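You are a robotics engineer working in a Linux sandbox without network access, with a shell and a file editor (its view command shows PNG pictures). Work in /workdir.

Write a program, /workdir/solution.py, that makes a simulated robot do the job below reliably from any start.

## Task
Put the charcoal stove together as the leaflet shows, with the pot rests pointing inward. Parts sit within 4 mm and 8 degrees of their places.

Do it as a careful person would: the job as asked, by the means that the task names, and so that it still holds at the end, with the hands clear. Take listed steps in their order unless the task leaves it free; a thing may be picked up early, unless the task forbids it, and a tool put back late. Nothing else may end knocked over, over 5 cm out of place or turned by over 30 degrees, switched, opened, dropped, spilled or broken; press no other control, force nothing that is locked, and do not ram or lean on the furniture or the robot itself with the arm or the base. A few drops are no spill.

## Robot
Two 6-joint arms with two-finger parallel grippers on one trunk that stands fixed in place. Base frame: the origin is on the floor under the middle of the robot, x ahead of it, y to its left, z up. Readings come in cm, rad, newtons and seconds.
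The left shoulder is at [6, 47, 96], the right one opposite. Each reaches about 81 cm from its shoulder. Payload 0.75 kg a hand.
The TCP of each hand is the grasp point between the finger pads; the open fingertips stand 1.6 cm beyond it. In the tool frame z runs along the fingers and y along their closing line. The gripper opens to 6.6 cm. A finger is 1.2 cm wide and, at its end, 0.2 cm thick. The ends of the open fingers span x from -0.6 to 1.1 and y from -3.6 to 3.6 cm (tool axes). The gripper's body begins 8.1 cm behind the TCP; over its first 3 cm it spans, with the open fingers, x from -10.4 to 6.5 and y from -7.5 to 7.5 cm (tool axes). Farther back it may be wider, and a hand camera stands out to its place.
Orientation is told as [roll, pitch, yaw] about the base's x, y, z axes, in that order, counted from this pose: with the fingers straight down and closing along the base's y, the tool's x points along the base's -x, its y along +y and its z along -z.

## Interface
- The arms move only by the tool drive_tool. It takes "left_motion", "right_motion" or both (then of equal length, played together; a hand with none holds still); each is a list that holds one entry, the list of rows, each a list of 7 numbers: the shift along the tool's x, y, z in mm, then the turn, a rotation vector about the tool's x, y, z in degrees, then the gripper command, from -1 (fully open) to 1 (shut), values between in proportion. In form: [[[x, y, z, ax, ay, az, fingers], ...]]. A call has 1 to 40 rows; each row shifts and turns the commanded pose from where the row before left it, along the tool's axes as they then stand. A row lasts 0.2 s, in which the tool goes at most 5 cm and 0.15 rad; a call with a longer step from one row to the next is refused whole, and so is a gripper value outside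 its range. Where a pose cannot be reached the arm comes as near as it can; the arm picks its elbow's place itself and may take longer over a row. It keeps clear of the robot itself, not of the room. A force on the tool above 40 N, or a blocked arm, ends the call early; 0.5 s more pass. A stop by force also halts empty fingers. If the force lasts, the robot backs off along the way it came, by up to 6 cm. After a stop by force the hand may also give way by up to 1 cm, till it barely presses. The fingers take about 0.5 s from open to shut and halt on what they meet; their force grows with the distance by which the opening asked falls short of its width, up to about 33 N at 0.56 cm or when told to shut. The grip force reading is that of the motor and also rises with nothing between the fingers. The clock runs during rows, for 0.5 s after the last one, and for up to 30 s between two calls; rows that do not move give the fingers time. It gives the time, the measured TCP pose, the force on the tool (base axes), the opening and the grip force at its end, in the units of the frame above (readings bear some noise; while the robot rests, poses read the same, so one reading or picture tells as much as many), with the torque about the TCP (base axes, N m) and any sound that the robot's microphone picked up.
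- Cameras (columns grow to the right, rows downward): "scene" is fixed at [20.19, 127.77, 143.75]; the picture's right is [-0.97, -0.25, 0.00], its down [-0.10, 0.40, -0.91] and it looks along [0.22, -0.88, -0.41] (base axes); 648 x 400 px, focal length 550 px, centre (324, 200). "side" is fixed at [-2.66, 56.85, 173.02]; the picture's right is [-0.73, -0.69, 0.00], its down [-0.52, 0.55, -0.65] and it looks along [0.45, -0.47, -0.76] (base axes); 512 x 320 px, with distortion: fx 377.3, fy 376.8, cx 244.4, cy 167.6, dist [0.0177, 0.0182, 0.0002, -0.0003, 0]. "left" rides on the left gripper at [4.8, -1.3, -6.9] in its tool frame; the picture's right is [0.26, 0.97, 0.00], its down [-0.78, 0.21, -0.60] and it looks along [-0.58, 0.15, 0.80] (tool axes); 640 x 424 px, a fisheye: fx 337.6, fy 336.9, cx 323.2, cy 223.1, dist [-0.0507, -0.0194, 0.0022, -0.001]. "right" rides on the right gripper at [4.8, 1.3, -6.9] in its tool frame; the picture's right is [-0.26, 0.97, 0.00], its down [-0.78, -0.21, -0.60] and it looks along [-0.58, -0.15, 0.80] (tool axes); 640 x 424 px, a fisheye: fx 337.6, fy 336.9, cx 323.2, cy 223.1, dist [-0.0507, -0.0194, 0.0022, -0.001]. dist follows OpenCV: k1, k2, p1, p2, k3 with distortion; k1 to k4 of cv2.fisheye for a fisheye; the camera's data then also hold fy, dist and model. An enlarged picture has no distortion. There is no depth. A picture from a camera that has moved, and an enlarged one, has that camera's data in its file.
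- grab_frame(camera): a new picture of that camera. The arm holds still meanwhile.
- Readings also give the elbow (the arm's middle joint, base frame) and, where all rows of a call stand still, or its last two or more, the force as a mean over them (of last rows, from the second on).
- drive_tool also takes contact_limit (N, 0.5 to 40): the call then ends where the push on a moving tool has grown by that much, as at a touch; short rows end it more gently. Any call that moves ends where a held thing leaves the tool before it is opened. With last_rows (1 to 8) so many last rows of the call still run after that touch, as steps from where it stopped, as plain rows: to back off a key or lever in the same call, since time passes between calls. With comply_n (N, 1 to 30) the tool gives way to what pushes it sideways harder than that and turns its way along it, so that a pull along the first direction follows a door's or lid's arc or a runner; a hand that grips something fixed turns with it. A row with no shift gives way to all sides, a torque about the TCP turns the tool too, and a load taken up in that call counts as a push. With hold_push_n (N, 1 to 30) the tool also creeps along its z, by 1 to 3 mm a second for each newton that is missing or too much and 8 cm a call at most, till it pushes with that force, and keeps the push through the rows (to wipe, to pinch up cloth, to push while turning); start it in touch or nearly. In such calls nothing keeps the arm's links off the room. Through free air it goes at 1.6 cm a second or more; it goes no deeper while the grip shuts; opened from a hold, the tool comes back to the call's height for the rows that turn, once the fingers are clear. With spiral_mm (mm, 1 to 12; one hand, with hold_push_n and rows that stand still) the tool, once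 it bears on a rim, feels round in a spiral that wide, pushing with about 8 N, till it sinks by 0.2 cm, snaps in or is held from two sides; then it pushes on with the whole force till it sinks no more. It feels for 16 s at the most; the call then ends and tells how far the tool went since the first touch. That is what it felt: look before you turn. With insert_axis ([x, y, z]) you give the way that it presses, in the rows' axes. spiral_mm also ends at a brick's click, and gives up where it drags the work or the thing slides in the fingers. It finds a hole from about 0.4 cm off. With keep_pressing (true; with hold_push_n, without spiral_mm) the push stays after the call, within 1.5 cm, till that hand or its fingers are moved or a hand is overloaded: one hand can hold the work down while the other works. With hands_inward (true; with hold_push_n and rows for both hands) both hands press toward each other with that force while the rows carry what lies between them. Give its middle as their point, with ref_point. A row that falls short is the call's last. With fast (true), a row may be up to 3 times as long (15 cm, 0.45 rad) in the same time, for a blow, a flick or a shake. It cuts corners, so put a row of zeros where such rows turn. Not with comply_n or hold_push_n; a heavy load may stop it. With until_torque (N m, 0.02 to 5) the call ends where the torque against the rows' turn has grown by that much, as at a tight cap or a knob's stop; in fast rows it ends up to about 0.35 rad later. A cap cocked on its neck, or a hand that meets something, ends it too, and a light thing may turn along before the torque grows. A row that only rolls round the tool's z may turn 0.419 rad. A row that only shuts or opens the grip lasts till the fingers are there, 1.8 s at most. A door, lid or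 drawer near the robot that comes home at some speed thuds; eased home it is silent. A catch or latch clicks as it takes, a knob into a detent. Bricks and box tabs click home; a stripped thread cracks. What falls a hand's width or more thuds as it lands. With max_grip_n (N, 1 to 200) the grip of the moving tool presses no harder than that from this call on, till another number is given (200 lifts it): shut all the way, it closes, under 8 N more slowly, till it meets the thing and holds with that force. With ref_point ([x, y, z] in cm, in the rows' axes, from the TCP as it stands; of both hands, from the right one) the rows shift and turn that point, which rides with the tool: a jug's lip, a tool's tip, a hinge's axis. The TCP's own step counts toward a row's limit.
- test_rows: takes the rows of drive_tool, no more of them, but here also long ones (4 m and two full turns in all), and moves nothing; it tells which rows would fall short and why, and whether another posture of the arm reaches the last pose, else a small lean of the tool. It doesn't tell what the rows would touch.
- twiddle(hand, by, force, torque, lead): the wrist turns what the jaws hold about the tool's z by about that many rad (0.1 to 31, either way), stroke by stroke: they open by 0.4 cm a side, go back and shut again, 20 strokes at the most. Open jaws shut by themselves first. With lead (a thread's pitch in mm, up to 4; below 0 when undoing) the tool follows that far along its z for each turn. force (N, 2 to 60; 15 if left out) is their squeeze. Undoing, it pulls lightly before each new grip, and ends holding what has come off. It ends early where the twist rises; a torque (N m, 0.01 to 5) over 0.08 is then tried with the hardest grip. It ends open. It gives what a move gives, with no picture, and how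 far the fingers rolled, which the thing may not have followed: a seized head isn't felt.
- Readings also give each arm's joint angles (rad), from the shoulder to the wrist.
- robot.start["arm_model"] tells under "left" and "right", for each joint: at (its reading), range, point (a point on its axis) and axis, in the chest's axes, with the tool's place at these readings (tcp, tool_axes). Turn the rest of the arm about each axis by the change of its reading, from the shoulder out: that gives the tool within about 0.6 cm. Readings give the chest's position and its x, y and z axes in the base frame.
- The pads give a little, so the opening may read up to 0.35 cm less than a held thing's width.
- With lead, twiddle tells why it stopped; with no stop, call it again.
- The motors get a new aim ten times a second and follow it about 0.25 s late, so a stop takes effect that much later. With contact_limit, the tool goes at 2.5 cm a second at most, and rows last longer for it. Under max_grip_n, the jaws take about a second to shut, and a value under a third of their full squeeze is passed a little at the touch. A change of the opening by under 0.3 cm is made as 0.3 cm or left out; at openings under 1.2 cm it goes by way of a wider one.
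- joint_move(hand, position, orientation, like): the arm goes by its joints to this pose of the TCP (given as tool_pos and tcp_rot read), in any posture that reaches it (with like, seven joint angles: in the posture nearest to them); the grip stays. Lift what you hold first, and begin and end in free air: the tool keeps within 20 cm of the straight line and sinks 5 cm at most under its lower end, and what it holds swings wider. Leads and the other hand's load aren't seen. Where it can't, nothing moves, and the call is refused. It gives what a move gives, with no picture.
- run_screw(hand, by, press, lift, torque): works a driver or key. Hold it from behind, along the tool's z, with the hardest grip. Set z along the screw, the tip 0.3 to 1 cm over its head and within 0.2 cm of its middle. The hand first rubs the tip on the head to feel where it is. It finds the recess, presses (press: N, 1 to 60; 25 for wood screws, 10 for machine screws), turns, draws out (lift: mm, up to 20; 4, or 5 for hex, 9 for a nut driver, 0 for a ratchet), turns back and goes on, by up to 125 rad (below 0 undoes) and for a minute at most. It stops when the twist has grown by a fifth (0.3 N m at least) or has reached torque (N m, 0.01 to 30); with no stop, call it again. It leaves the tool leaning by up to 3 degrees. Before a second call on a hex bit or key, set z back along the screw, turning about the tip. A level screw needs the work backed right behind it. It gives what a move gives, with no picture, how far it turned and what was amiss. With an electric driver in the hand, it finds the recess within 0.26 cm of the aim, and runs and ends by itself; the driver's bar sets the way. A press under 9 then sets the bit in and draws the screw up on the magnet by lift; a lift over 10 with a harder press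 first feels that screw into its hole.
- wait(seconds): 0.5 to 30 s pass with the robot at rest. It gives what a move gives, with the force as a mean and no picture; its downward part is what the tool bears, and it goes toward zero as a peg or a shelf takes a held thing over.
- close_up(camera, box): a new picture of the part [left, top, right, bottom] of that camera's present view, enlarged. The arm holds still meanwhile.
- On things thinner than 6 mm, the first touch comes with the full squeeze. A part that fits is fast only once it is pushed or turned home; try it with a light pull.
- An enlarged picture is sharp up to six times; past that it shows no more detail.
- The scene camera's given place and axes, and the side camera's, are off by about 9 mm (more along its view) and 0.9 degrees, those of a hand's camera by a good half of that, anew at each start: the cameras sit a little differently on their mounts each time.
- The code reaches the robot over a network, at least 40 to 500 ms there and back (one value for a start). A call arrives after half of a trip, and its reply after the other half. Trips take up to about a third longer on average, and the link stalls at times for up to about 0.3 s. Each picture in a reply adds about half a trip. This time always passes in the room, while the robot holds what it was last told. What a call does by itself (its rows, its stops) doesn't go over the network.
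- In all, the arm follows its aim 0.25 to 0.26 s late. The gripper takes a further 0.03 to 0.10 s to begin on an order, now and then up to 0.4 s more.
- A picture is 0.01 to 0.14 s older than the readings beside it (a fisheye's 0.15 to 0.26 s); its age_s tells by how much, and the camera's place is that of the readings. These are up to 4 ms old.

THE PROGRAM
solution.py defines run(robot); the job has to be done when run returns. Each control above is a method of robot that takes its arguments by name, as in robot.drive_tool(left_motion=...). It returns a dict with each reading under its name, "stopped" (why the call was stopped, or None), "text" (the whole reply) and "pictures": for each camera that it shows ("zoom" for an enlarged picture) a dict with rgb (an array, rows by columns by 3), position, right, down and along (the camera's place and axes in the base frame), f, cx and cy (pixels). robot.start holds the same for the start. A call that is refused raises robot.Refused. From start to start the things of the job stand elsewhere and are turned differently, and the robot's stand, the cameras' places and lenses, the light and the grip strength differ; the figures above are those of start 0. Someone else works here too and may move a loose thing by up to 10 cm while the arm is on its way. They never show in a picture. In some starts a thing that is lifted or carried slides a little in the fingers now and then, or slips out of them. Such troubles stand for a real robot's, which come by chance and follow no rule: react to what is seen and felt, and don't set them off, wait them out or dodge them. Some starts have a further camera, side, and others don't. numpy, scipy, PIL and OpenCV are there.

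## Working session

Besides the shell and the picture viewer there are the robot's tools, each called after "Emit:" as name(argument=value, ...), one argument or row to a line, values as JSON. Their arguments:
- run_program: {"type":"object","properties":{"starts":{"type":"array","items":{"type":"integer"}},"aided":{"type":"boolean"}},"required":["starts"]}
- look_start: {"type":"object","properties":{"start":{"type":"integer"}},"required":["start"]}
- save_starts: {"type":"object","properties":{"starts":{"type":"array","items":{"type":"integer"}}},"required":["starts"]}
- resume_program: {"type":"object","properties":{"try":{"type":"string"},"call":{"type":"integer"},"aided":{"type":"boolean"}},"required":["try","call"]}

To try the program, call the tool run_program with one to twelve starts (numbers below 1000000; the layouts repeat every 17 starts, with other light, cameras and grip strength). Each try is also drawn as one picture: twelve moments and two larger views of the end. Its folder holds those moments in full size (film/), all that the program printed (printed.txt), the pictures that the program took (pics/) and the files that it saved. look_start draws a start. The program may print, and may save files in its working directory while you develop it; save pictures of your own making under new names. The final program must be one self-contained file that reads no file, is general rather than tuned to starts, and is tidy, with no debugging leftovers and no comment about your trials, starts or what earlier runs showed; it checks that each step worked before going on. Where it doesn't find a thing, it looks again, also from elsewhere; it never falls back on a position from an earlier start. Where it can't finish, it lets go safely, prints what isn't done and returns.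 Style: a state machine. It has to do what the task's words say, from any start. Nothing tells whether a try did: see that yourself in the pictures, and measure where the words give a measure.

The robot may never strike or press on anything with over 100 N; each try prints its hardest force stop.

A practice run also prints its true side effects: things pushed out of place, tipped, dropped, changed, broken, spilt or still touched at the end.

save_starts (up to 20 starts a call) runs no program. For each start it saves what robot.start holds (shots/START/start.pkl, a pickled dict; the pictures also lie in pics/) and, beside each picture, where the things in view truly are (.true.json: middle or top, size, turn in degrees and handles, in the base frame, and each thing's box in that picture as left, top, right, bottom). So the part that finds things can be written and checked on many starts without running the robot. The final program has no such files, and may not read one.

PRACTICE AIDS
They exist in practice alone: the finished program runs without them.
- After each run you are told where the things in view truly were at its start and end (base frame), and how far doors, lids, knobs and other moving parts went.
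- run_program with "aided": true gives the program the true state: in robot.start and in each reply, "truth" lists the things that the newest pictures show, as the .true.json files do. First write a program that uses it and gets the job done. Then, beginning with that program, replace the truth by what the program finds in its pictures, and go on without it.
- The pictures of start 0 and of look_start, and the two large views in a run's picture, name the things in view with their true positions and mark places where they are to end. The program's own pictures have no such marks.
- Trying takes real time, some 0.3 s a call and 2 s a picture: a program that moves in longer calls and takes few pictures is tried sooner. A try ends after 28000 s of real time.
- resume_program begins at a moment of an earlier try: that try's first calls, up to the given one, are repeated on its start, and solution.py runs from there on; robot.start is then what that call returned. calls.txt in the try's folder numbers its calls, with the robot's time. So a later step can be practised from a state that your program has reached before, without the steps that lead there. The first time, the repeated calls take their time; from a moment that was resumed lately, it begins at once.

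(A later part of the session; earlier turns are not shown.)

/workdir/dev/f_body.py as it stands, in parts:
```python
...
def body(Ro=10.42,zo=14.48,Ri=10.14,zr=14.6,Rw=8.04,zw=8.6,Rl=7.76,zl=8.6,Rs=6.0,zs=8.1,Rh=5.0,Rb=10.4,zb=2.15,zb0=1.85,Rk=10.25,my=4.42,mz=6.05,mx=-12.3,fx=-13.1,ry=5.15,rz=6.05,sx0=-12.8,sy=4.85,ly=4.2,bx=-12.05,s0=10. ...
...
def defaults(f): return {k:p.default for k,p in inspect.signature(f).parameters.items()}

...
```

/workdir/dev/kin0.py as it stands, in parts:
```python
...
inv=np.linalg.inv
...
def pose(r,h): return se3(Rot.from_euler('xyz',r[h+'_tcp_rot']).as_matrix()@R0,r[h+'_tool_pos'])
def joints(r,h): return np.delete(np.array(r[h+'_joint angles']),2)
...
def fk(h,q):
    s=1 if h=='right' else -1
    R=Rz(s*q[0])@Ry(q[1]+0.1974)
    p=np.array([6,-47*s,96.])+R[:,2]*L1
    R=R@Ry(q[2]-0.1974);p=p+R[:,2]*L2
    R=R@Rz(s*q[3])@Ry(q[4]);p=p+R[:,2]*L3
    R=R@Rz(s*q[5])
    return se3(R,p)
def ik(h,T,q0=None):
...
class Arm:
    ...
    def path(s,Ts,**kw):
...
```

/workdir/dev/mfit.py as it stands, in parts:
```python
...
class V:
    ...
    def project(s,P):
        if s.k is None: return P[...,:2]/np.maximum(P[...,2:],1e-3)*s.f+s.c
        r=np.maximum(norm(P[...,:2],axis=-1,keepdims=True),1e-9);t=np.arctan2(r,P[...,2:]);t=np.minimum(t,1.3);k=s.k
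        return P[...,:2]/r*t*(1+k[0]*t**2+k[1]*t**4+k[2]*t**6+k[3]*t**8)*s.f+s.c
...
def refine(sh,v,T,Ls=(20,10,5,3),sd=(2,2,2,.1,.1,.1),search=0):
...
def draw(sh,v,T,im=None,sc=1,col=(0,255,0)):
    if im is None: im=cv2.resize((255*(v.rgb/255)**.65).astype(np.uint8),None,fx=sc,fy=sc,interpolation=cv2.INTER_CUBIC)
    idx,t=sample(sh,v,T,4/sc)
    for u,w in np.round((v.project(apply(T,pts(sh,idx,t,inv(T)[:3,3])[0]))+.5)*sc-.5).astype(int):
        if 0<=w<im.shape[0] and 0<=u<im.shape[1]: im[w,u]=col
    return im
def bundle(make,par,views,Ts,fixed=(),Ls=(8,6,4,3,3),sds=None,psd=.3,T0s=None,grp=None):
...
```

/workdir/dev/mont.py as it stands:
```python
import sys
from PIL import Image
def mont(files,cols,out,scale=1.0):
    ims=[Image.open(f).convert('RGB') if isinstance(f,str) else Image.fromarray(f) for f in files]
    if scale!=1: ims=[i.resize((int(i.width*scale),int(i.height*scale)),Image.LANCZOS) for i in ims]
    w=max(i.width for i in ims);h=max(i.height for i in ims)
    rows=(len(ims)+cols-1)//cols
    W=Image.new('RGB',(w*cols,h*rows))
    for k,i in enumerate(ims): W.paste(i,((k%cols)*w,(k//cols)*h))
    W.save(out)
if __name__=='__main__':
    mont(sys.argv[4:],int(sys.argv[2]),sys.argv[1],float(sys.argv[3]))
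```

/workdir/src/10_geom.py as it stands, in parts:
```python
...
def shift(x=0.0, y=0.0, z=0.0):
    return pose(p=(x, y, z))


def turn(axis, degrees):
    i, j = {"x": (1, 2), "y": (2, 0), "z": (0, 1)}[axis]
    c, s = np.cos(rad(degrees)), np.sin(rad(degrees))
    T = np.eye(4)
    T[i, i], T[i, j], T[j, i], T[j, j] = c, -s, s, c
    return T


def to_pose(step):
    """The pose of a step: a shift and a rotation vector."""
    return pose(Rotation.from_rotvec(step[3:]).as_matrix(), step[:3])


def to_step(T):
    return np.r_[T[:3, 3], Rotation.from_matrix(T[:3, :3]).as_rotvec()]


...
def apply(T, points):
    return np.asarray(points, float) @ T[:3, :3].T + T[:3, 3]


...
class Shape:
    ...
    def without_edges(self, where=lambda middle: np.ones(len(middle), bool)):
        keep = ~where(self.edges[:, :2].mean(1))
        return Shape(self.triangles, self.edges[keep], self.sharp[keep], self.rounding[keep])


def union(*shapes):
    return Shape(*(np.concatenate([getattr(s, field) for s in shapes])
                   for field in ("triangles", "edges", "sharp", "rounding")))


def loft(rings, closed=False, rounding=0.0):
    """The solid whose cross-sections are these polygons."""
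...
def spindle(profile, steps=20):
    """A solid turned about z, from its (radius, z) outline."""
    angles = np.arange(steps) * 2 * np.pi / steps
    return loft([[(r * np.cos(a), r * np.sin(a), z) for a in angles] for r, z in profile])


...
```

```bash
cd /workdir; python3 -c "import matplotlib; print(matplotlib.__version__)"; cat > /tmp/k.py <<'E'
import sys;sys.path.insert(0,'dev')
from f_body import *
import kin0
sh=body(Ro=10.38,Ri=10.12,zs=7.97,zb=2.04,zb0=1.8,Rb=10.38,sc=11.26,hz=11.3,hx=3.,hx0=3.,hy=13.62)
def J(q):
    T=kin0.fk('right',q);return np.stack([np.r_[((U:=kin0.fk('right',q+e*1e-5))-T)[:3,3]/100,to_step(U@inv(T))[3:]]/1e-5 for e in np.eye(6)],1)
for s in(3,22):
    log,c=pickle.load(open(f'runs/009_start{s}/data.pkl','rb'));W=shift(c[0]+.5,c[1],74);E=np.eye(4);X=[];Y=[];rng=np.random.default_rng(0)
    for i,(tag,qc,r,p) in enumerate(log):
        q=kin0.ik('right',kin0.pose(r,'right'),qc)
        if i==0:q0=qc
        if tag=='s':
            tau=-J(q).T@np.r_[r.get('right_mean force',r['right_ft_force']),r['right_ft_torque']];X.append(qc-q);Y.append(tau)
            v=V(p)
            if i==0: M=inv(kin0.pose(r,'right'))@v.T
            T,sc=max((refine(sh,v,to_pose(rng.normal(size=6)*[.3,.3,.3,.03,.03,.02]*(k>0))@E@inv(v.T)@W,Ls=(20,10,5,3) if i==0 else (6,3,3)) for k in range(8 if i==0 else 1)),key=lambda x:x[1])
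            E=T@inv(W)@v.T;qt=kin0.ik('right',W@inv(T)@inv(M),q);qp=kin0.ik('right',v.T@inv(M),q)
            if i==0: e0=qt-qp;print(e0*1000,sc)
            if s==3 or i%2==0: print(' | '.join(' '.join('%3.0f'%x for x in 1000*a) for a in(qc-q0,qc-q,qp-q,qt-qp-e0)))
        elif tag=='w': print('w',np.round(1000*(qc-q)))
    X,Y=np.array(X),np.array(Y);print([np.polyfit(X[:,j],Y[:,j],1) for j in range(6)])
E
python3 /tmp/k.py
```

```text
[  67.27  104.13 -146.69 -117.32  174.07  164.83] 0.41428305389093023
  0   0   0   0   0   0 |   5  -3 -26   4   7   5 |   0  -0   0   0   0   0 |   0   0   0   0   0   0
  4   6  -6   5   5   5 |   5  -8 -17   6  -3  -1 |   1  -1   1  -1   0   1 |  -1  -2   9  -2 -10  -6
  8  12 -12  10  10  10 |   6  -5 -22   0   4   3 |   1  -1   1  -3   1   3 |  -9  -6  16   7 -21 -17
 12  18 -18  15  15  15 |   7  -3 -24  -6   7   8 |   2  -1   1  -3   2   4 | -28 -21  39  34 -48 -49
 16  24 -24  20  20  20 |   1  -5 -20   5   2  -3 |   0  -2   3  -1  -2   0 | -29 -26  51  32 -59 -51
 20  30 -30  25  25  25 |   3  -8 -16   4  -2   2 |   0  -3   3  -0  -0   1 | -34 -39  86  33 -99 -57
 24  36 -36  30  30  30 |   6  -5 -22  -1   4   5 |   0  -2   1  -1   2   2 | -23 -38  82  18 -91 -37
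 28  42 -42  35  35  35 |   3  -6 -18   6   1   0 |   1  -3   3  -0  -1   2 | -35 -52 105  36 -116 -56
 32  48 -48  40  40  40 |   4  -7 -17   2   0   3 |   1  -1   1  -2   1   3 | -50 -61 124  58 -141 -82
 36  54 -54  45  45  45 |   5  -6 -19  -1  -1   3 |   0  -2   2  -1  -0   1 | -53 -61 120  61 -134 -96
 32  48 -48  40  40  40 |   1 -12 -12  -0  -1  -3 |   0  -2   3  -0  -1   1 | -60 -69 134  74 -148 -103
 28  42 -42  35  35  35 |  -2 -18  -6  -6  -1   3 |   1  -3   3  -2  -1   4 | -50 -60 124  51 -140 -71
 24  36 -36  30  30  30 |  -5 -24  -4   2   3  -3 |  -0  -2   1   0  -0  -1 | -40 -67 133  41 -147 -43
 20  30 -30  25  25  25 |  -3 -28  -2  -3  -1  -1 |  -0  -2   2   0   0   1 | -53 -80 150  66 -163 -68
 16  24 -24  20  20  20 |  -4 -29   1  -1  -5  -3 |   1  -2   1  -3   1   4 | -47 -77 147  54 -160 -46
 12  18 -18  15  15  15 |  -4 -26  -4   2   2 -10 |   0  -2   1  -1   1  -0 | -61 -81 154  70 -165 -92
  8  12 -12  10  10  10 |  -2 -29   0  -6  -5   4 |   2  -3   4  -4  -2   4 | -61 -83 156  74 -168 -85
  4   6  -6   5   5   5 |  -4 -30   3   2  -8   1 |   1  -2   3  -1  -0   2 | -77 -82 156  95 -169 -122
  0  -0   0   0   0   0 |  -3 -28   1  -4  -5   3 |  -0  -2   2  -1   2   2 | -96 -81 147 133 -159 -159
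 -4  -6   6  -5  -5  -5 |  -6 -31   1   0  -6  -4 |   0  -2   2  -1   2  -0 | -87 -78 143 121 -156 -134
 -8 -12  12 -10 -10 -10 |  -6 -28   0  -2  -2  -6 |   0  -3   3  -1   0   2 | -84 -76 138 111 -150 -136
-12 -18  18 -15 -15 -15 |  -5 -28   0   2  -6  -6 |   0  -3   5  -1  -3   1 | -87 -75 138 116 -150 -142
-16 -24  24 -20 -20 -20 |  -4 -29   4  -4  -8  -8 |  -0  -2   2  -3   1   1 | -102 -82 142 142 -151 -181
-20 -30  30 -25 -25 -25 |  -6 -29   5  -1 -12  -4 |   0  -2   3  -1  -1   1 | -111 -88 143 153 -146 -218
-24 -36  36 -30 -30 -30 |  -4 -24  -3  -3  -2  -6 |   0  -1   1  -1  -0   1 | -124 -86 146 162 -156 -255
-28 -42  42 -35 -35 -35 |  -6 -28   2  -1  -7  -7 |   0  -3   4  -1  -2   3 | -120 -84 137 157 -142 -248
-32 -48  48 -40 -40 -40 |  -5 -28   1  -2  -6  -3 |   0  -3   4  -1  -2   1 | -125 -86 147 164 -158 -257
-36 -54  54 -45 -45 -45 |  -5 -28   1  -2  -8  -4 |   1  -3   3  -2  -1   2 | -122 -84 138 161 -147 -252
-32 -48  48 -40 -40 -40 |  -1 -22  -6  -1  -0   0 |   1  -2   2  -1   1   1 | -121 -85 139 161 -146 -251
-28 -42  42 -35 -35 -35 |   3 -16 -12   4   3  -5 |   1  -2   3  -1  -1   2 | -124 -86 142 163 -150 -256
-24 -36  36 -30 -30 -30 |   3 -10 -14   1  -5  -2 |  -0  -2   2  -1   1   1 | -120 -85 138 158 -143 -248
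-20 -30  30 -25 -25 -25 |   3  -6 -18   5  -1  -1 |   0  -2   3  -2  -1   2 | -121 -86 139 160 -144 -250
-16 -24  24 -20 -20 -20 |   4  -6 -21   1   5   3 |   0  -2   2  -1   0   2 | -120 -85 141 156 -148 -250
-12 -18  18 -15 -15 -15 |   6  -8 -14  -3  -5  10 |   1  -2   2  -4  -1   4 | -123 -86 147 161 -155 -255
 -8 -12  12 -10 -10 -10 |   2  -6 -18   2   4   1 |   1  -2   3  -3  -1   5 | -123 -87 147 161 -154 -257
 -4  -6   6  -5  -5  -5 |   4  -8 -16   2  -1   2 |   0  -3   3  -2  -1   1 | -120 -86 148 154 -156 -248
  0  -0   0   0   0   0 |   2  -8 -16   1  -2   1 |   1  -2   2  -1   1   2 | -120 -89 149 155 -154 -248
  4   6  -6   5   5   5 |   2  -3 -22   6   4   0 |   0  -0   0  -2   1   2 | -125 -92 153 165 -157 -261
  8  12 -12  10  10  10 |   1  -6 -18   3  -2  -1 |   1  -2   2  -0  -2   1 | -123 -91 154 160 -158 -255
 12  18 -18  15  15  15 |   3  -5 -18   2   1   1 |   1  -1   1  -1   1   2 | -119 -92 163 151 -171 -246
 16  24 -24  20  20  20 |   3  -8 -15   1  -2   3 |   0  -3   4  -2  -1   2 | -122 -94 161 159 -166 -253
 20  30 -30  25  25  25 |   2  -9 -15   1  -3   2 |   0  -1   1  -2   0   3 | -122 -95 163 158 -167 -253
w [  1.  -9. -15.   2.  -2.  -1.]
w [  0. -10. -13.   3.  -3.  -1.]
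w [  1. -10. -12.  -0.  -2.   1.]
[array([32.11, -0.01]), array([-14.77,  -0.39]), array([124.98,   1.15]), array([10.14,  0.  ]), array([-98.69,  -0.19]), array([4.03, 0.01])]
[  6.22  -2.87  -1.77 -14.58  11.25  34.03] 0.5925358760212751
  0   0   0   0   0   0 |   7  -2 -24  -1   2   6 |   0   0  -0   0   0   0 |   0   0   0   0   0   0
  8  12 -12  10  10  10 |   8  -6 -19  -4   2   7 |  -0  -1   2  -1   0   1 |  -3  -4   9   5 -10  -3
 16  24 -24  20  20  20 |   4  -6 -18   6   1   2 |   0  -1   2  -0  -1  -0 |   4   1   0  -5  -1   9
 24  36 -36  30  30  30 |   5  -9 -12   5  -6   3 |   1  -2   3  -1  -1   1 |   0  -2   6  -1  -8   3
 32  48 -48  40  40  40 |  10  -7 -17  -6   0  12 |   1  -2   3  -1  -2   1 |  -2  -4   8   2 -10  -1
 32  48 -48  40  40  40 |   5 -12 -11   2  -5   0 |   1  -3   4  -1  -0   2 |  -2  -4   9   3 -11  -1
 24  36 -36  30  30  30 |  -3 -23  -1  -4  -4  -3 |   1  -1   2  -2   0   3 |  -0  -2   7  -0  -9   1
 16  24 -24  20  20  20 |  -8 -27  -4   1  -0  -5 |   1  -2   3  -1  -1   1 |   1  -1   4  -2  -6   4
  8  12 -12  10  10  10 |  -8 -26  -6  -1   1  -6 |   0  -1   2  -2   0  -0 |   1  -1   4  -2  -5   6
  0  -0   0   0   0   0 |  -8 -29  -3   2  -1  -9 |   1  -2   2  -2  -0   1 |   6   2  -1  -9   1  17
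 -8 -12  12 -10 -10 -10 |  -9 -27  -2  -0  -1  -7 |  -0  -2   4  -1  -2   1 |  -2  -3   6   3  -7  -2
-16 -24  24 -20 -20 -20 |  -7 -32   2  -4  -8  -7 |   1  -2   2  -1  -0   2 |  -1  -2   4   3  -4  -2
-24 -36  36 -30 -30 -30 |  -5 -29   1  -7  -6  -1 |   0  -2   2  -0   1   0 |  -1  -1   3   2  -3  -2
-32 -48  48 -40 -40 -40 |  -6 -29  -2  -4  -2  -5 |  -0  -2   2   1   1  -1 |  -4  -2   2   7  -2  -7
-32 -48  48 -40 -40 -40 |  -1 -22  -5   2  -2   1 |   0  -1   2  -2  -1   2 |  -0  -6   3   2   1  -1
-24 -36  36 -30 -30 -30 |   4 -10 -17   8   4  -6 |  -0  -2   3   0  -1  -1 |  -5  -3   2   9  -2 -10
-16 -24  24 -20 -20 -20 |   5  -7 -16  -1   0  -1 |   0  -2   2  -2   0  -0 |  -6  -4   4  11  -3 -11
 -8 -12  12 -10 -10 -10 |   4  -5 -19  -2   2  -0 |   0  -2   3  -1  -0   1 |   4   1  -2  -7   2   9
  0  -0   0   0   0   0 |   3  -6 -17   6   0  -3 |   1  -1   2  -2   0   2 |  -7  -2  -1  12   2 -13
  8  12 -12  10  10  10 |   3  -5 -20   5   3  -3 |   1  -1   1  -2   1   2 |  -2  -3   8   2  -9  -1
 16  24 -24  20  20  20 |   1  -6 -18   5   0  -5 |  -0  -0  -0   1   2  -2 |   1  -2   5  -1  -6   4
w [  2.  -9. -12.   8.  -4.  -2.]
w [  2.  -9. -12.   8.  -4.  -0.]
w [  2.  -9. -12.   5.  -3.   1.]
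[array([34.24,  0.03]), array([-9.77, -0.33]), array([133.27,   1.27]), array([11.42,  0.  ]), array([-113.39,   -0.17]), array([5.1 , 0.01])]Traceback (most recent call last):
  File "<string>", line 1, in <module>
    import matplotlib; print(matplotlib.__version__)
    ^^^^^^^^^^^^^^^^^
ModuleNotFoundError: No module named 'matplotlib'
```

```bash
cd /workdir; cat > /tmp/k.py <<'E'
import sys;sys.path.insert(0,'dev')
from f_body import *
import kin0
ims=[]
for s in(3,5,22):
    log,c=pickle.load(open(f'runs/009_start{s}/data.pkl','rb'));ims.append(log[0][3]['rgb'])
    if s!=5: continue
    for i,(tag,qc,r,p) in enumerate(log):
        T=kin0.pose(r,'right');q=kin0.joints(r,'right');C=kin0.fk('right',qc)
        if i==0:q0=qc;M=inv(T)@V(p).T
        f=lambda a,n=0:' '.join('%*.*f'%(3+n*2,n,x) for x in a)
        if tag=='s':
            P=V(p).T@inv(M)
            print(f(1000*(qc-q)),'|',f(10*(T-C)[:3,3],1),f(1000*to_step(T@inv(C))[3:]),'|',f(10*(T-kin0.fk('right',q))[:3,3],1),'|',f(10*(P-T)[:3,3],1),f(1000*to_step(P@inv(T))[3:]),'|',f(r['right_mean force'],1))
        elif tag[0]=='p' and i<60: print(tag,f(1000*(qc-ql)),'|',f(1000*(q-ql)))
        ql=q
mont(ims,3,'pics/a.png',.8)
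E
python3 /tmp/k.py
```

```text
Traceback (most recent call last):
  File "/tmp/k.py", line 14, in <module>
    print(f(1000*(qc-q)),'|',f(10*(T-C)[:3,3],1),f(1000*to_step(T@inv(C))[3:]),'|',f(10*(T-kin0.fk('right',q))[:3,3],1),'|',f(10*(P-T)[:3,3],1),f(1000*to_step(P@inv(T))[3:]),'|',f(r['right_mean force'],1))
                                                                                                                                                                                    ~^^^^^^^^^^^^^^^^^^^^
KeyError: 'right_mean force'
```

View /workdir/pics/a.png

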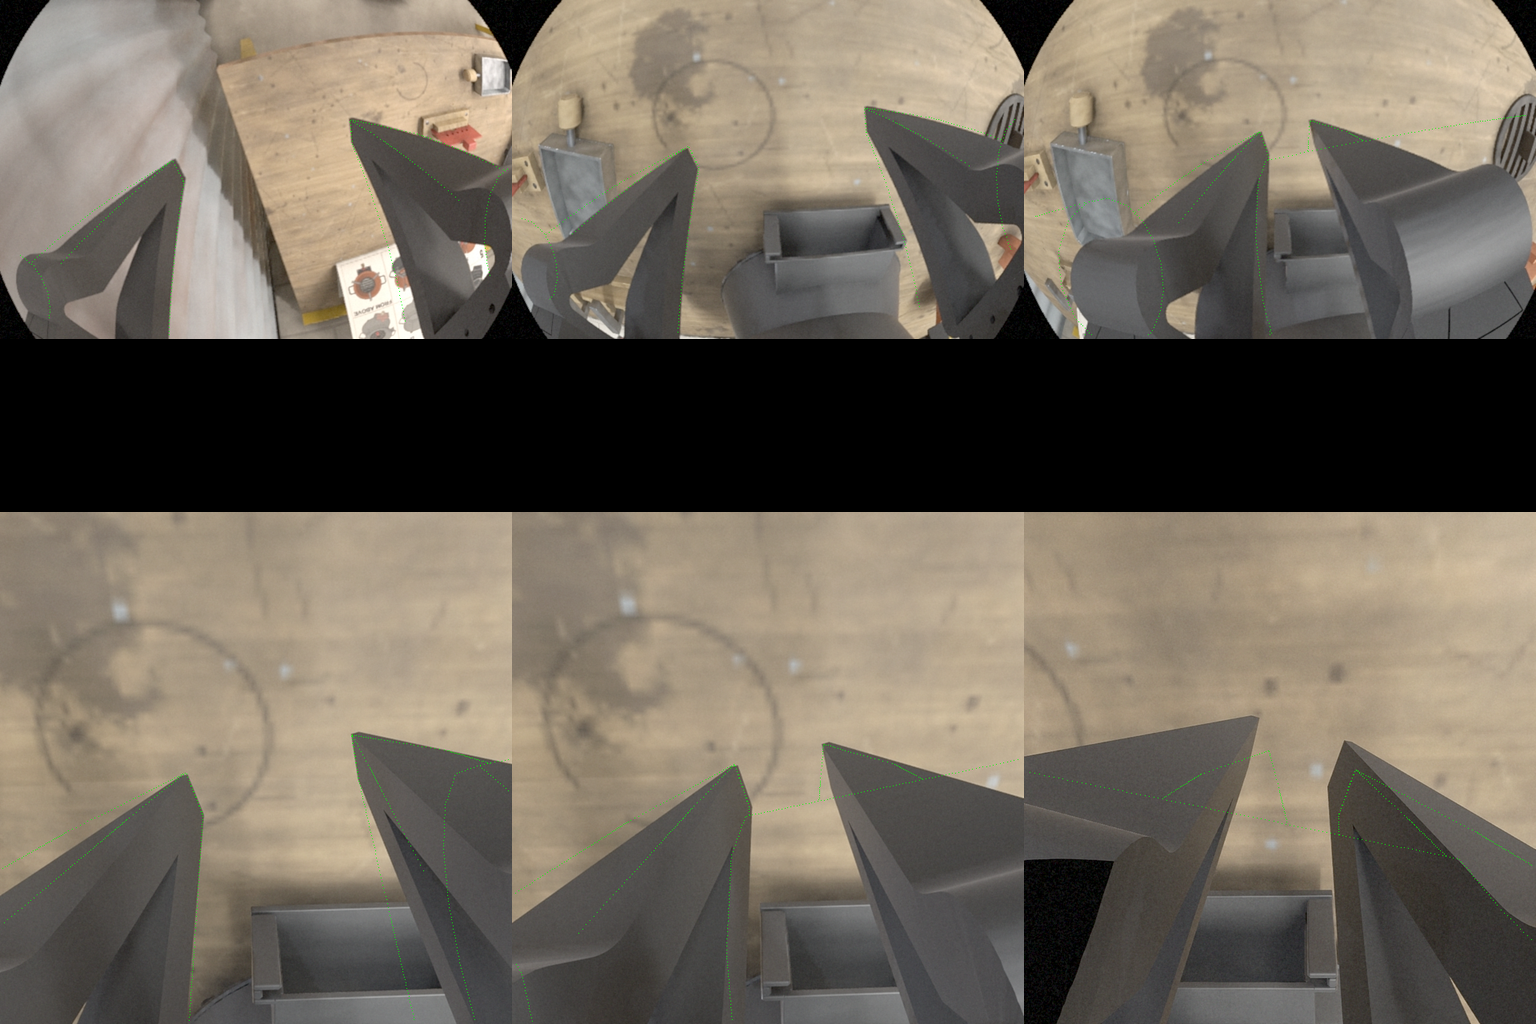

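```bash
cd /workdir; sed -i "s/r\['right_mean force'\]/r.get('right_mean force',[0,0,0])/" /tmp/k.py; python3 /tmp/k.py | cut -c1-150 | sed -n '1,28p;43,60p'
```

```text
  8  -7 -18  -2  -2  16 |  -1.3  -7.1  -9.6 -22  16   3 |   0.0  -0.8  -0.3 |   0.0   0.0   0.0   0   0   0 |   0.0   0.0   0.0
  7  -6 -20   3   3   3 |  -1.1  -6.8  -8.9 -18  13  -6 |  -0.3  -0.5   0.2 |  -0.5  -0.5  -0.1  -0  -0   1 |  -2.2  -3.5  -0.3
  8  -9 -16   1  -1   5 |  -0.5  -6.4  -9.0 -20  15  -4 |  -0.1  -0.3   0.4 |  -0.5  -0.5   0.1   1  -1  -0 |  -2.8  -3.0  -0.7
  8 -10 -15   1  -3   5 |  -1.0  -6.2  -8.9 -19  16  -5 |  -0.5   0.0   0.8 |  -0.5  -0.3   0.2  -1   0   1 |  -2.5  -3.2  -0.2
  5 -11 -12  -1  -6   3 |  -1.8  -5.4  -9.0 -21  19  -3 |  -0.3  -0.5   0.3 |  -0.2  -0.3   0.0   0  -0  -1 |  -2.4  -3.0  -0.4
  6  -7 -16  -1   2   4 |  -1.5  -5.2  -8.5 -15  15  -4 |  -0.7  -0.4  -0.2 |  -0.4  -0.5   0.3  -0  -1   0 |  -1.9  -2.3   0.4
  8  -9 -15  -2   0   9 |  -0.6  -6.1  -9.1 -19  16  -2 |  -0.3  -0.6  -0.1 |  -0.6  -0.4   0.3   1  -1   0 |  -2.5  -3.1  -0.2
  8  -9 -14  -2  -4   9 |  -0.9  -6.4  -9.1 -19  17  -1 |  -0.2  -0.5  -0.2 |  -0.4  -0.4   0.3  -1   0  -0 |  -2.4  -3.1  -0.7
  7  -6 -20  -2   1   7 |  -1.4  -6.2  -8.7 -16  14  -1 |   0.1  -0.1   0.5 |  -0.6  -0.5   0.1  -1   1  -0 |  -2.6  -2.8  -0.6
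  8  -7 -18  -2   1   8 |  -1.3  -6.4  -8.4 -17  16  -2 |  -0.6  -0.4   0.6 |  -0.4  -0.3   0.2  -0  -1   1 |  -2.9  -3.5  -0.7
  4 -13 -12  -7  -4   3 |  -2.6  -3.7  -9.3 -15  22  -5 |  -0.3   0.0   0.8 |  -0.5  -0.3   0.2   0  -0   1 |  -1.4  -1.8   0.1
  0 -19  -6  -4   2  -0 |  -1.7  -0.6  -9.9 -13  16  -0 |  -0.2  -0.0   0.7 |  -0.5  -0.4   0.2   0   0  -1 |   1.6   1.7   0.4
 -4 -25  -3  -0  -2  -3 |  -2.6   0.0 -12.1 -20  19  -0 |  -0.4  -0.3   0.4 |  -0.5  -0.6   0.2   0   0   1 |   2.6   2.1   0.3
 -8 -29  -2   2  -1  -8 |  -3.1   1.0 -14.4 -23  22  -2 |  -0.0  -0.7  -0.3 |  -0.5  -0.3   0.2   0  -1   1 |   2.6   3.6  -0.2
 -7 -35   4  -3  -8  -8 |  -3.4   1.5 -15.0 -24  29  -4 |  -0.3  -0.6   0.3 |  -0.3  -0.4   0.2   1  -0   0 |   2.2   2.9  -0.6
 -8 -34   1  -3  -1 -11 |  -2.8   2.2 -15.1 -19  25  -5 |   0.3  -0.7   0.3 |  -0.7  -0.2   0.3  -0   0  -0 |   2.9   3.7   0.0
 -6 -35   3  -6  -6  -2 |  -3.2   2.1 -14.9 -21  27  -1 |  -0.2  -0.2   0.6 |  -0.2  -0.4   0.2  -0   1   1 |   3.0   3.7   0.1
 -7 -31  -3  -4   1  -5 |  -3.2   1.5 -14.5 -18  25   0 |   0.1  -0.7   0.7 |  -0.6  -0.1   0.2  -0  -1  -0 |   2.7   3.7  -0.4
 -6 -31   0  -4  -4  -7 |  -3.2   1.6 -14.3 -20  26  -3 |  -0.3  -0.2   0.2 |  -0.5  -0.2   0.4   0  -0   0 |   2.7   3.9  -0.0
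 -6 -32   2  -3  -7  -8 |  -3.2   1.5 -14.0 -20  29  -6 |  -0.5  -0.3   0.4 |  -0.3  -0.4   0.2  -1  -0   1 |   2.7   3.4  -0.0
 -7 -29  -2  -1   4  -3 |  -2.8   2.0 -14.2 -19  21   4 |  -0.6  -0.7  -0.6 |  -0.4  -0.4   0.1   0  -0  -1 |   2.7   3.6  -0.2
 -7 -30  -1  -3   0  -4 |  -2.7   1.9 -14.1 -18  23   1 |   0.0  -0.6  -0.1 |  -0.4  -0.6   0.3  -0   0  -1 |   3.0   3.8   0.2
 -6 -33   1  -5  -3  -4 |  -2.4   2.0 -14.1 -19  27  -2 |   0.2  -0.4   0.8 |  -0.6  -0.3  -0.1  -0  -1   0 |   2.9   3.4  -0.0
 -8 -30   0  -1  -4  -7 |  -3.2   1.8 -13.8 -21  26  -2 |  -0.2  -0.5   0.1 |  -0.6  -0.4   0.1   1  -1   0 |   2.9   3.5  -0.5
 -7 -31   3  -2  -8  -9 |  -3.1   1.8 -13.3 -21  27  -3 |  -0.4  -0.4   0.3 |  -0.5  -0.4   0.2   1   0  -1 |   2.5   3.3  -0.4
 -7 -31   3  -0  -9 -11 |  -3.0   1.8 -13.7 -24  27  -4 |  -0.4  -0.1  -0.1 |  -0.4  -0.6  -0.0   1  -0   0 |   3.0   3.6  -0.1
 -4 -29  -3  -5   2  -0 |  -2.6   1.6 -13.9 -17  24   3 |  -0.7  -0.1   0.2 |  -0.2  -0.3  -0.1   0  -1  -0 |   2.9   3.4  -0.1
 -3 -28  -2  -7  -2  -0 |  -2.3   1.0 -13.2 -17  27   1 |  -0.2  -0.3   0.3 |  -0.5  -0.2  -0.1  -0  -1  -0 |   2.7   3.5   0.3
p2   7 -20 -34 -31  17  29 |   2   5  -1  -3   7  12
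p3   6  17   4  24  19 -26 |   4  27   1  -2   9   5
p4  14 -39  19 -21  23   4 |   7   7  12   0  10   0
p2  -8  -7 -38 -23  13  10 |  -2   6  -5   2   7   4
p3   5  -9  41  28  12   9 |   0   7  18   1   4   0
p4   8 -10 -27  12   1  -9 |   3   6  -2  -1   1   0
p2  -0  30  35 -10   5  -9 |   0  29  16   1   2  -2
p3   4 -14  -7  23 -16   9 |   0   9   3   2   0  11
p4 -16  24  25 -17  22 -26 |  -5  33  12   0   2  -2
p2  -7 -29  -3  17 -16 -26 |   0   9   0   0  -2   2
p3  -4 -26 -30   4 -12  12 |   0   7  -1  -2   2   7
p4 -13  33  -9 -24   8  27 |  -5  30   1   0   3   7
p2  -3  35   1  -6   9  31 |   0  31   2   2   4   3
p3  18  -6  23  -2   3  20 |  10   5  16   0   2  11
p4  -3  17  17  24 -23  16 |  -1  23  14   4   1   6
```

```bash
cd /workdir
cat > /tmp/k.py <<'E'
import sys;sys.path.insert(0,'dev')
from mfit import *
import kin0
out=pickle.load(open('/workdir/runs/008_start4/data.pkl','rb'))
F=[(c,z,w,(a if c=='right' else b)) for n,c,z,w,a,b in out if n.startswith('finger') and not n.endswith('z')]
pickle.dump(F,open('dev/fingers.pkl','wb'))
ims=[]
for c,z,w,r in F:
    print(c,w)
    im=(255*(z['rgb']/255)**.55).astype(np.uint8).copy()
    ims.append(im)
mont([ims[i] for i in(0,2,4,5,7,9)],3,'pics/a.png',1)
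E
python3 /tmp/k.py
```

```text
right 6.6
right 5.01
right 3.3
right 1.71
right 0.0
left 6.6
left 5.01
left 3.3
left 1.59
left 0.0
```

View /workdir/pics/a.png

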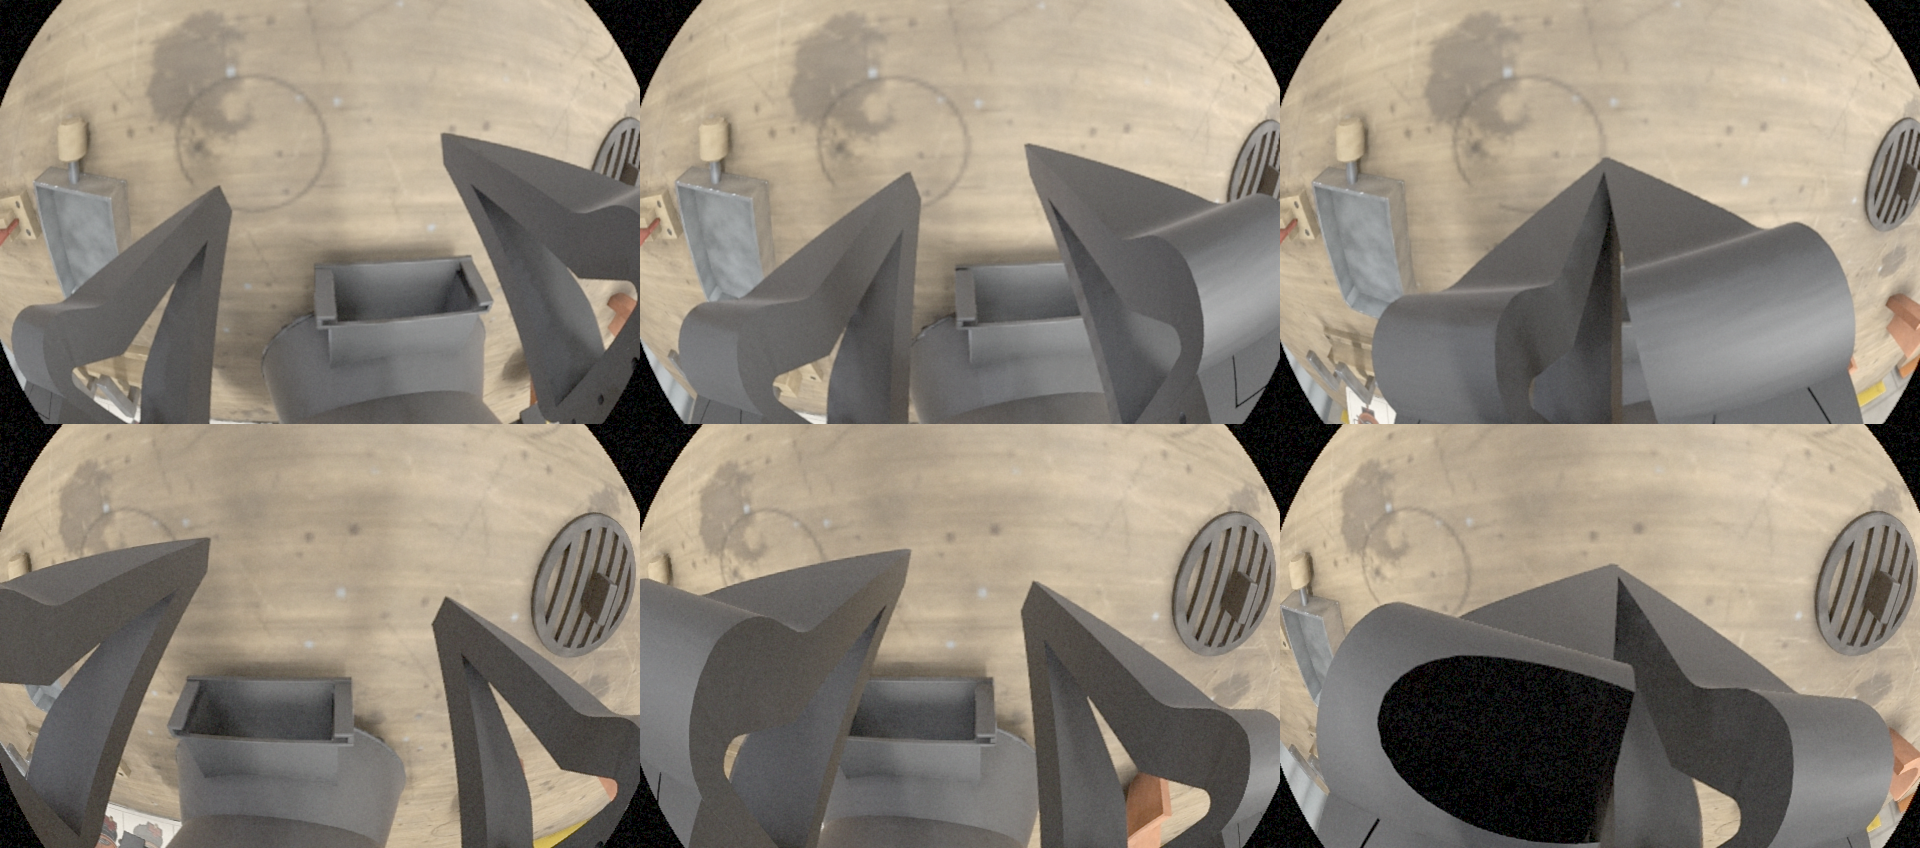

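```bash
cd /workdir; cat > /tmp/k.py <<'E'
import sys;sys.path.insert(0,'dev')
from mfit import *
import kin0
from scipy.optimize import least_squares
F=pickle.load(open('dev/fingers.pkl','rb'))
vs=[V(f[1]) for f in F];N=[inv(kin0.pose(F[i][3],F[i][0]))@vs[i].T for i in(0,5)]
# view, side, point, u, v
O=[(0,-1,0,219,186),(0,-1,1,231,210),(0,-1,2,207,241),(0,-1,3,132,355),(0,1,0,442,134),(0,1,1,443,162),(0,1,2,474,185),(0,1,3,578,279),
(2,-1,0,269,172),(2,-1,1,280,198),(2,-1,2,262,229),(2,-1,3,190,355),(2,1,0,386,144),(2,1,1,390,174),(2,1,2,408,198),(4,1,0,326,158),
(5,-1,0,209,115),(5,-1,1,208,147),(5,-1,2,179,174),(5,-1,3,55,260),(5,1,0,446,173),(5,1,1,432,200),(5,1,2,462,231),(5,1,3,561,342),
(7,-1,0,270,126),(7,-1,1,266,159),(7,-1,2,247,185),(7,1,0,393,157),(7,1,1,381,187),(7,1,2,404,219),(7,1,3,498,344),(9,1,0,335,141),(9,1,3,391,341)]
def res(x):
    P=x[12:24].reshape(4,3);r=[]
    for i,s,k,u,v in O:
        c=i//5;M=N[c]@to_pose(x[6*c:6*c+6]);p=P[k]*[1,s,1]+[0,s*F[i][2]/2,0]
        r+=list((vs[i].project(apply(inv(M),p))-[u,v])/1.5)
    return np.r_[r,x[:12]/np.tile([.25,.25,.25,.006,.006,.006],2),(P[0,2]-1.6)/.01,(P[1,2]-1.6)/.01]
s=least_squares(res,np.r_[np.zeros(12),.6,0,1.6,-.6,0,1.6,0,0,-.5,1.5,0,-5]);x=s.x
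print(x[:24].reshape(-1,3),np.abs(s.fun).max(),s.fun.std())
ims=[]
for i,sd in((0,-1),(5,1),(7,1)):
    c=i//5;M=N[c]@to_pose(x[6*c:6*c+6]);P=x[12:24].reshape(4,3)
    X,Z=np.meshgrid(np.arange(-4,5,1/60),np.arange(2,-9,-1/60));Y=sd*(F[i][2]/2+np.interp(-Z,[-1.6,-P[3,2],20],[P[0,1],P[3,1],P[3,1]]))
    uv=vs[i].project(apply(inv(M),np.dstack([X,Y,Z]))).astype(np.float32)
    im=cv2.remap((255*(vs[i].rgb/255)**.5).astype(np.uint8),uv[...,0],uv[...,1],cv2.INTER_CUBIC);im[::60,::3]=(0,255,0);im[::3,::60]=(0,255,0);im[120]=(255,0,0);im[:,240]=(255,0,0);ims.append(im)
mont(ims,3,'pics/a.png',.9)
pickle.dump([N[c]@to_pose(x[6*c:6*c+6]) for c in(0,1)],open('dev/mount4.pkl','wb'))
E
python3 /tmp/k.py
```

```text
[[-0.46 -0.32  0.03]
 [-0.01 -0.    0.01]
 [ 0.05  0.1   0.48]
 [ 0.01 -0.01  0.  ]
 [ 1.26  0.02  1.6 ]
 [ 0.32 -0.01  1.6 ]
 [ 0.6   0.17 -0.25]
 [ 1.45  0.52 -4.33]] 4.518894136569372 0.9638189118612444
```

View /workdir/pics/a.png

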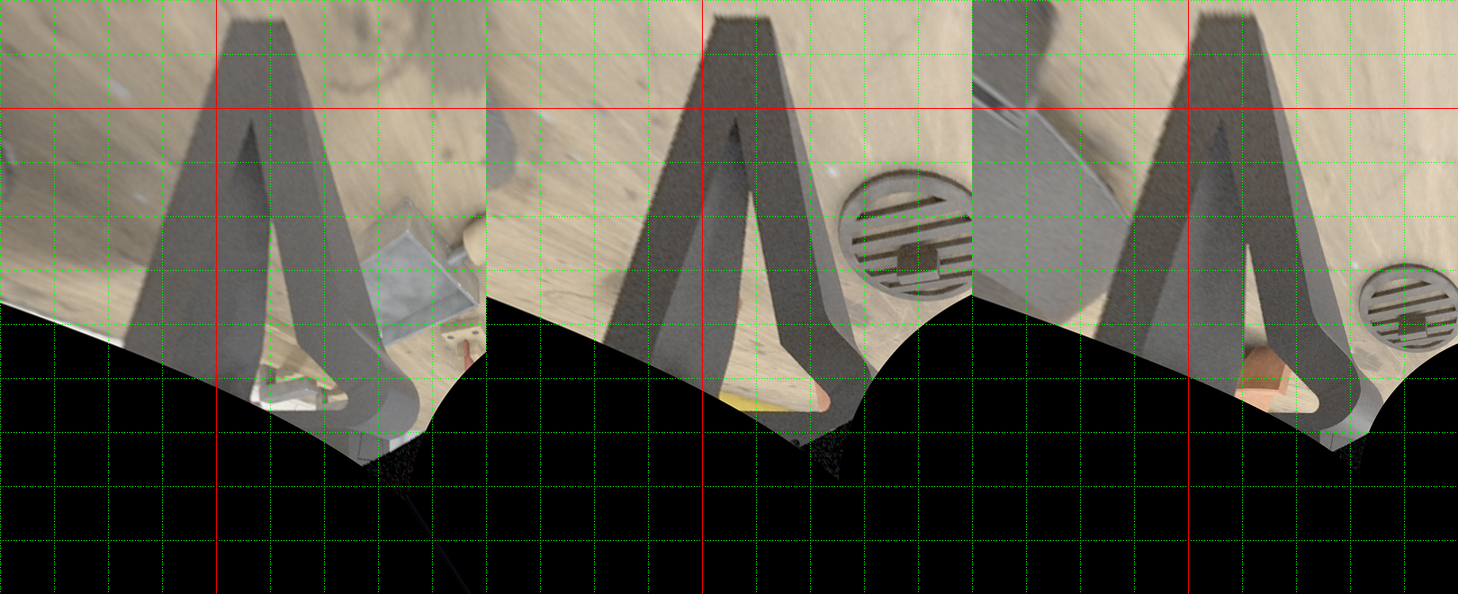

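```bash
cd /workdir; cat > dev/f_finger.py <<'E'
from f_body import *
import kin0
def finger(a0=-.15,b0=.79,t0=.1,i0=0,z0=1.6,a1=-1.1,b1=1.2,t1=1.4,a2=-2.07,b2=1.58,t2=2.6,i2=.48,kx=1.6,kz=-7.0,kr=.72,kt=2.7,ki=.55):
    ring=lambda a,b,i,t,z:[(a,i,z),(b,i,z),(b,t,z),(a,t,z)]
    return union(loft([ring(a0,b0,i0,t0,z0),ring(a1,b1,(i0+i2)/2,t1,z0-2.7),ring(a2,b2,i2,t2,z0-5.4),ring(a2-.3,b2,i2,t2,z0-8.4)]).without_edges(lambda m:m[:,2]<z0-5),spindle([(kr,ki),(kr,kt)],16).at(shift(kx,0,z0+kz)@turn('x',-90)).without_edges(lambda m:m[:,0]<kx+.1))
def both(w):
    def f(s):
        m=s.at(np.diag([1,-1,1,1.]));m.triangles=m.triangles[:,::-1]
        return union(s.at(shift(y=w/2)),m.at(shift(y=-w/2)))
    return f
if __name__=='__main__':
    par=defaults(finger);views=[];Ts=[];T0=[];grp=[];g=0
    F=pickle.load(open('/workdir/dev/fingers.pkl','rb'));rng=np.random.default_rng(0)
    for s in range(17):
        st=pickle.load(open(f'/workdir/shots/{s}/start.pkl','rb'))
        for h in('right','left'):
            v=V(st['pictures'][h]);v.wrap=both(st[h+'_grip_width']);T=inv(v.T)@kin0.pose(st,h);sh=v.wrap(finger())
            T1,sc=max((refine(sh,v,T@shift(*rng.normal(size=3)*.3),Ls=(20,10,6),sd=(.3,.3,.3,.008,.008,.008)) for k in range(8)),key=lambda x:x[1])
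            views.append(v);Ts.append(T1);T0.append(T);grp.append(g)
            if s==4:
                for c,z,w,_ in F:
                    if c==h:
                        v=V(z);v.wrap=both(w);views.append(v);Ts.append(T1);T0.append(T);grp.append(g)
            g+=1
    par,Ts=bundle(finger,par,views,Ts,fixed=(),sds=[(.3,.3,.3,.008,.008,.008)]*len(views),Ls=(12,10,8,8,6,6,5,4,4,3,3),psd=.5,T0s=T0,grp=grp)
    E=np.array([to_step(a@inv(b)) for a,b in zip(T0,Ts)])[np.unique(grp,return_index=True)[1]];E[:,3:]*=57.3;print(E[::2].mean(0),E[1::2].mean(0),E.std(0),abs(E).max(0))
    mont([draw(views[i].wrap(finger(**par)),views[i],Ts[i]) for i in(9,11,13,15,18,27)],3,'/workdir/pics/a.png',1)
E
cd dev; python3 f_finger.py
```

```text
[0.62 0.66 0.64 0.53 0.48 0.25 0.38 0.64 0.63 0.67 0.59 0.55 0.5  0.28 0.74 0.75 0.7  0.63 0.57 0.36 0.6  0.46 0.54 0.61 0.55 0.57 0.37 0.43 0.68 0.63 0.3  0.43 0.66 0.63 0.48 0.71 0.46 0.34 0.62
 0.64 0.41 0.65 0.72 0.65]
a0=-0.136?, b0=0.852?, t0=0.132, i0=0.002, z0=1.335?, a1=-1.091?, b1=1.378?, t1=1.353, a2=-2.038?, b2=1.913?, t2=2.520, i2=0.514, kx=2.089?, kz=-6.943, kr=0.639, kt=2.455, ki=0.431
[-0.13  0.01  0.01  0.03  0.13 -0.06] [ 0.1   0.06  0.03  0.08 -0.27  0.13] [0.36 0.39 0.46 0.23 0.38 0.44] [0.95 0.78 1.32 0.56 0.87 1.27]
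```

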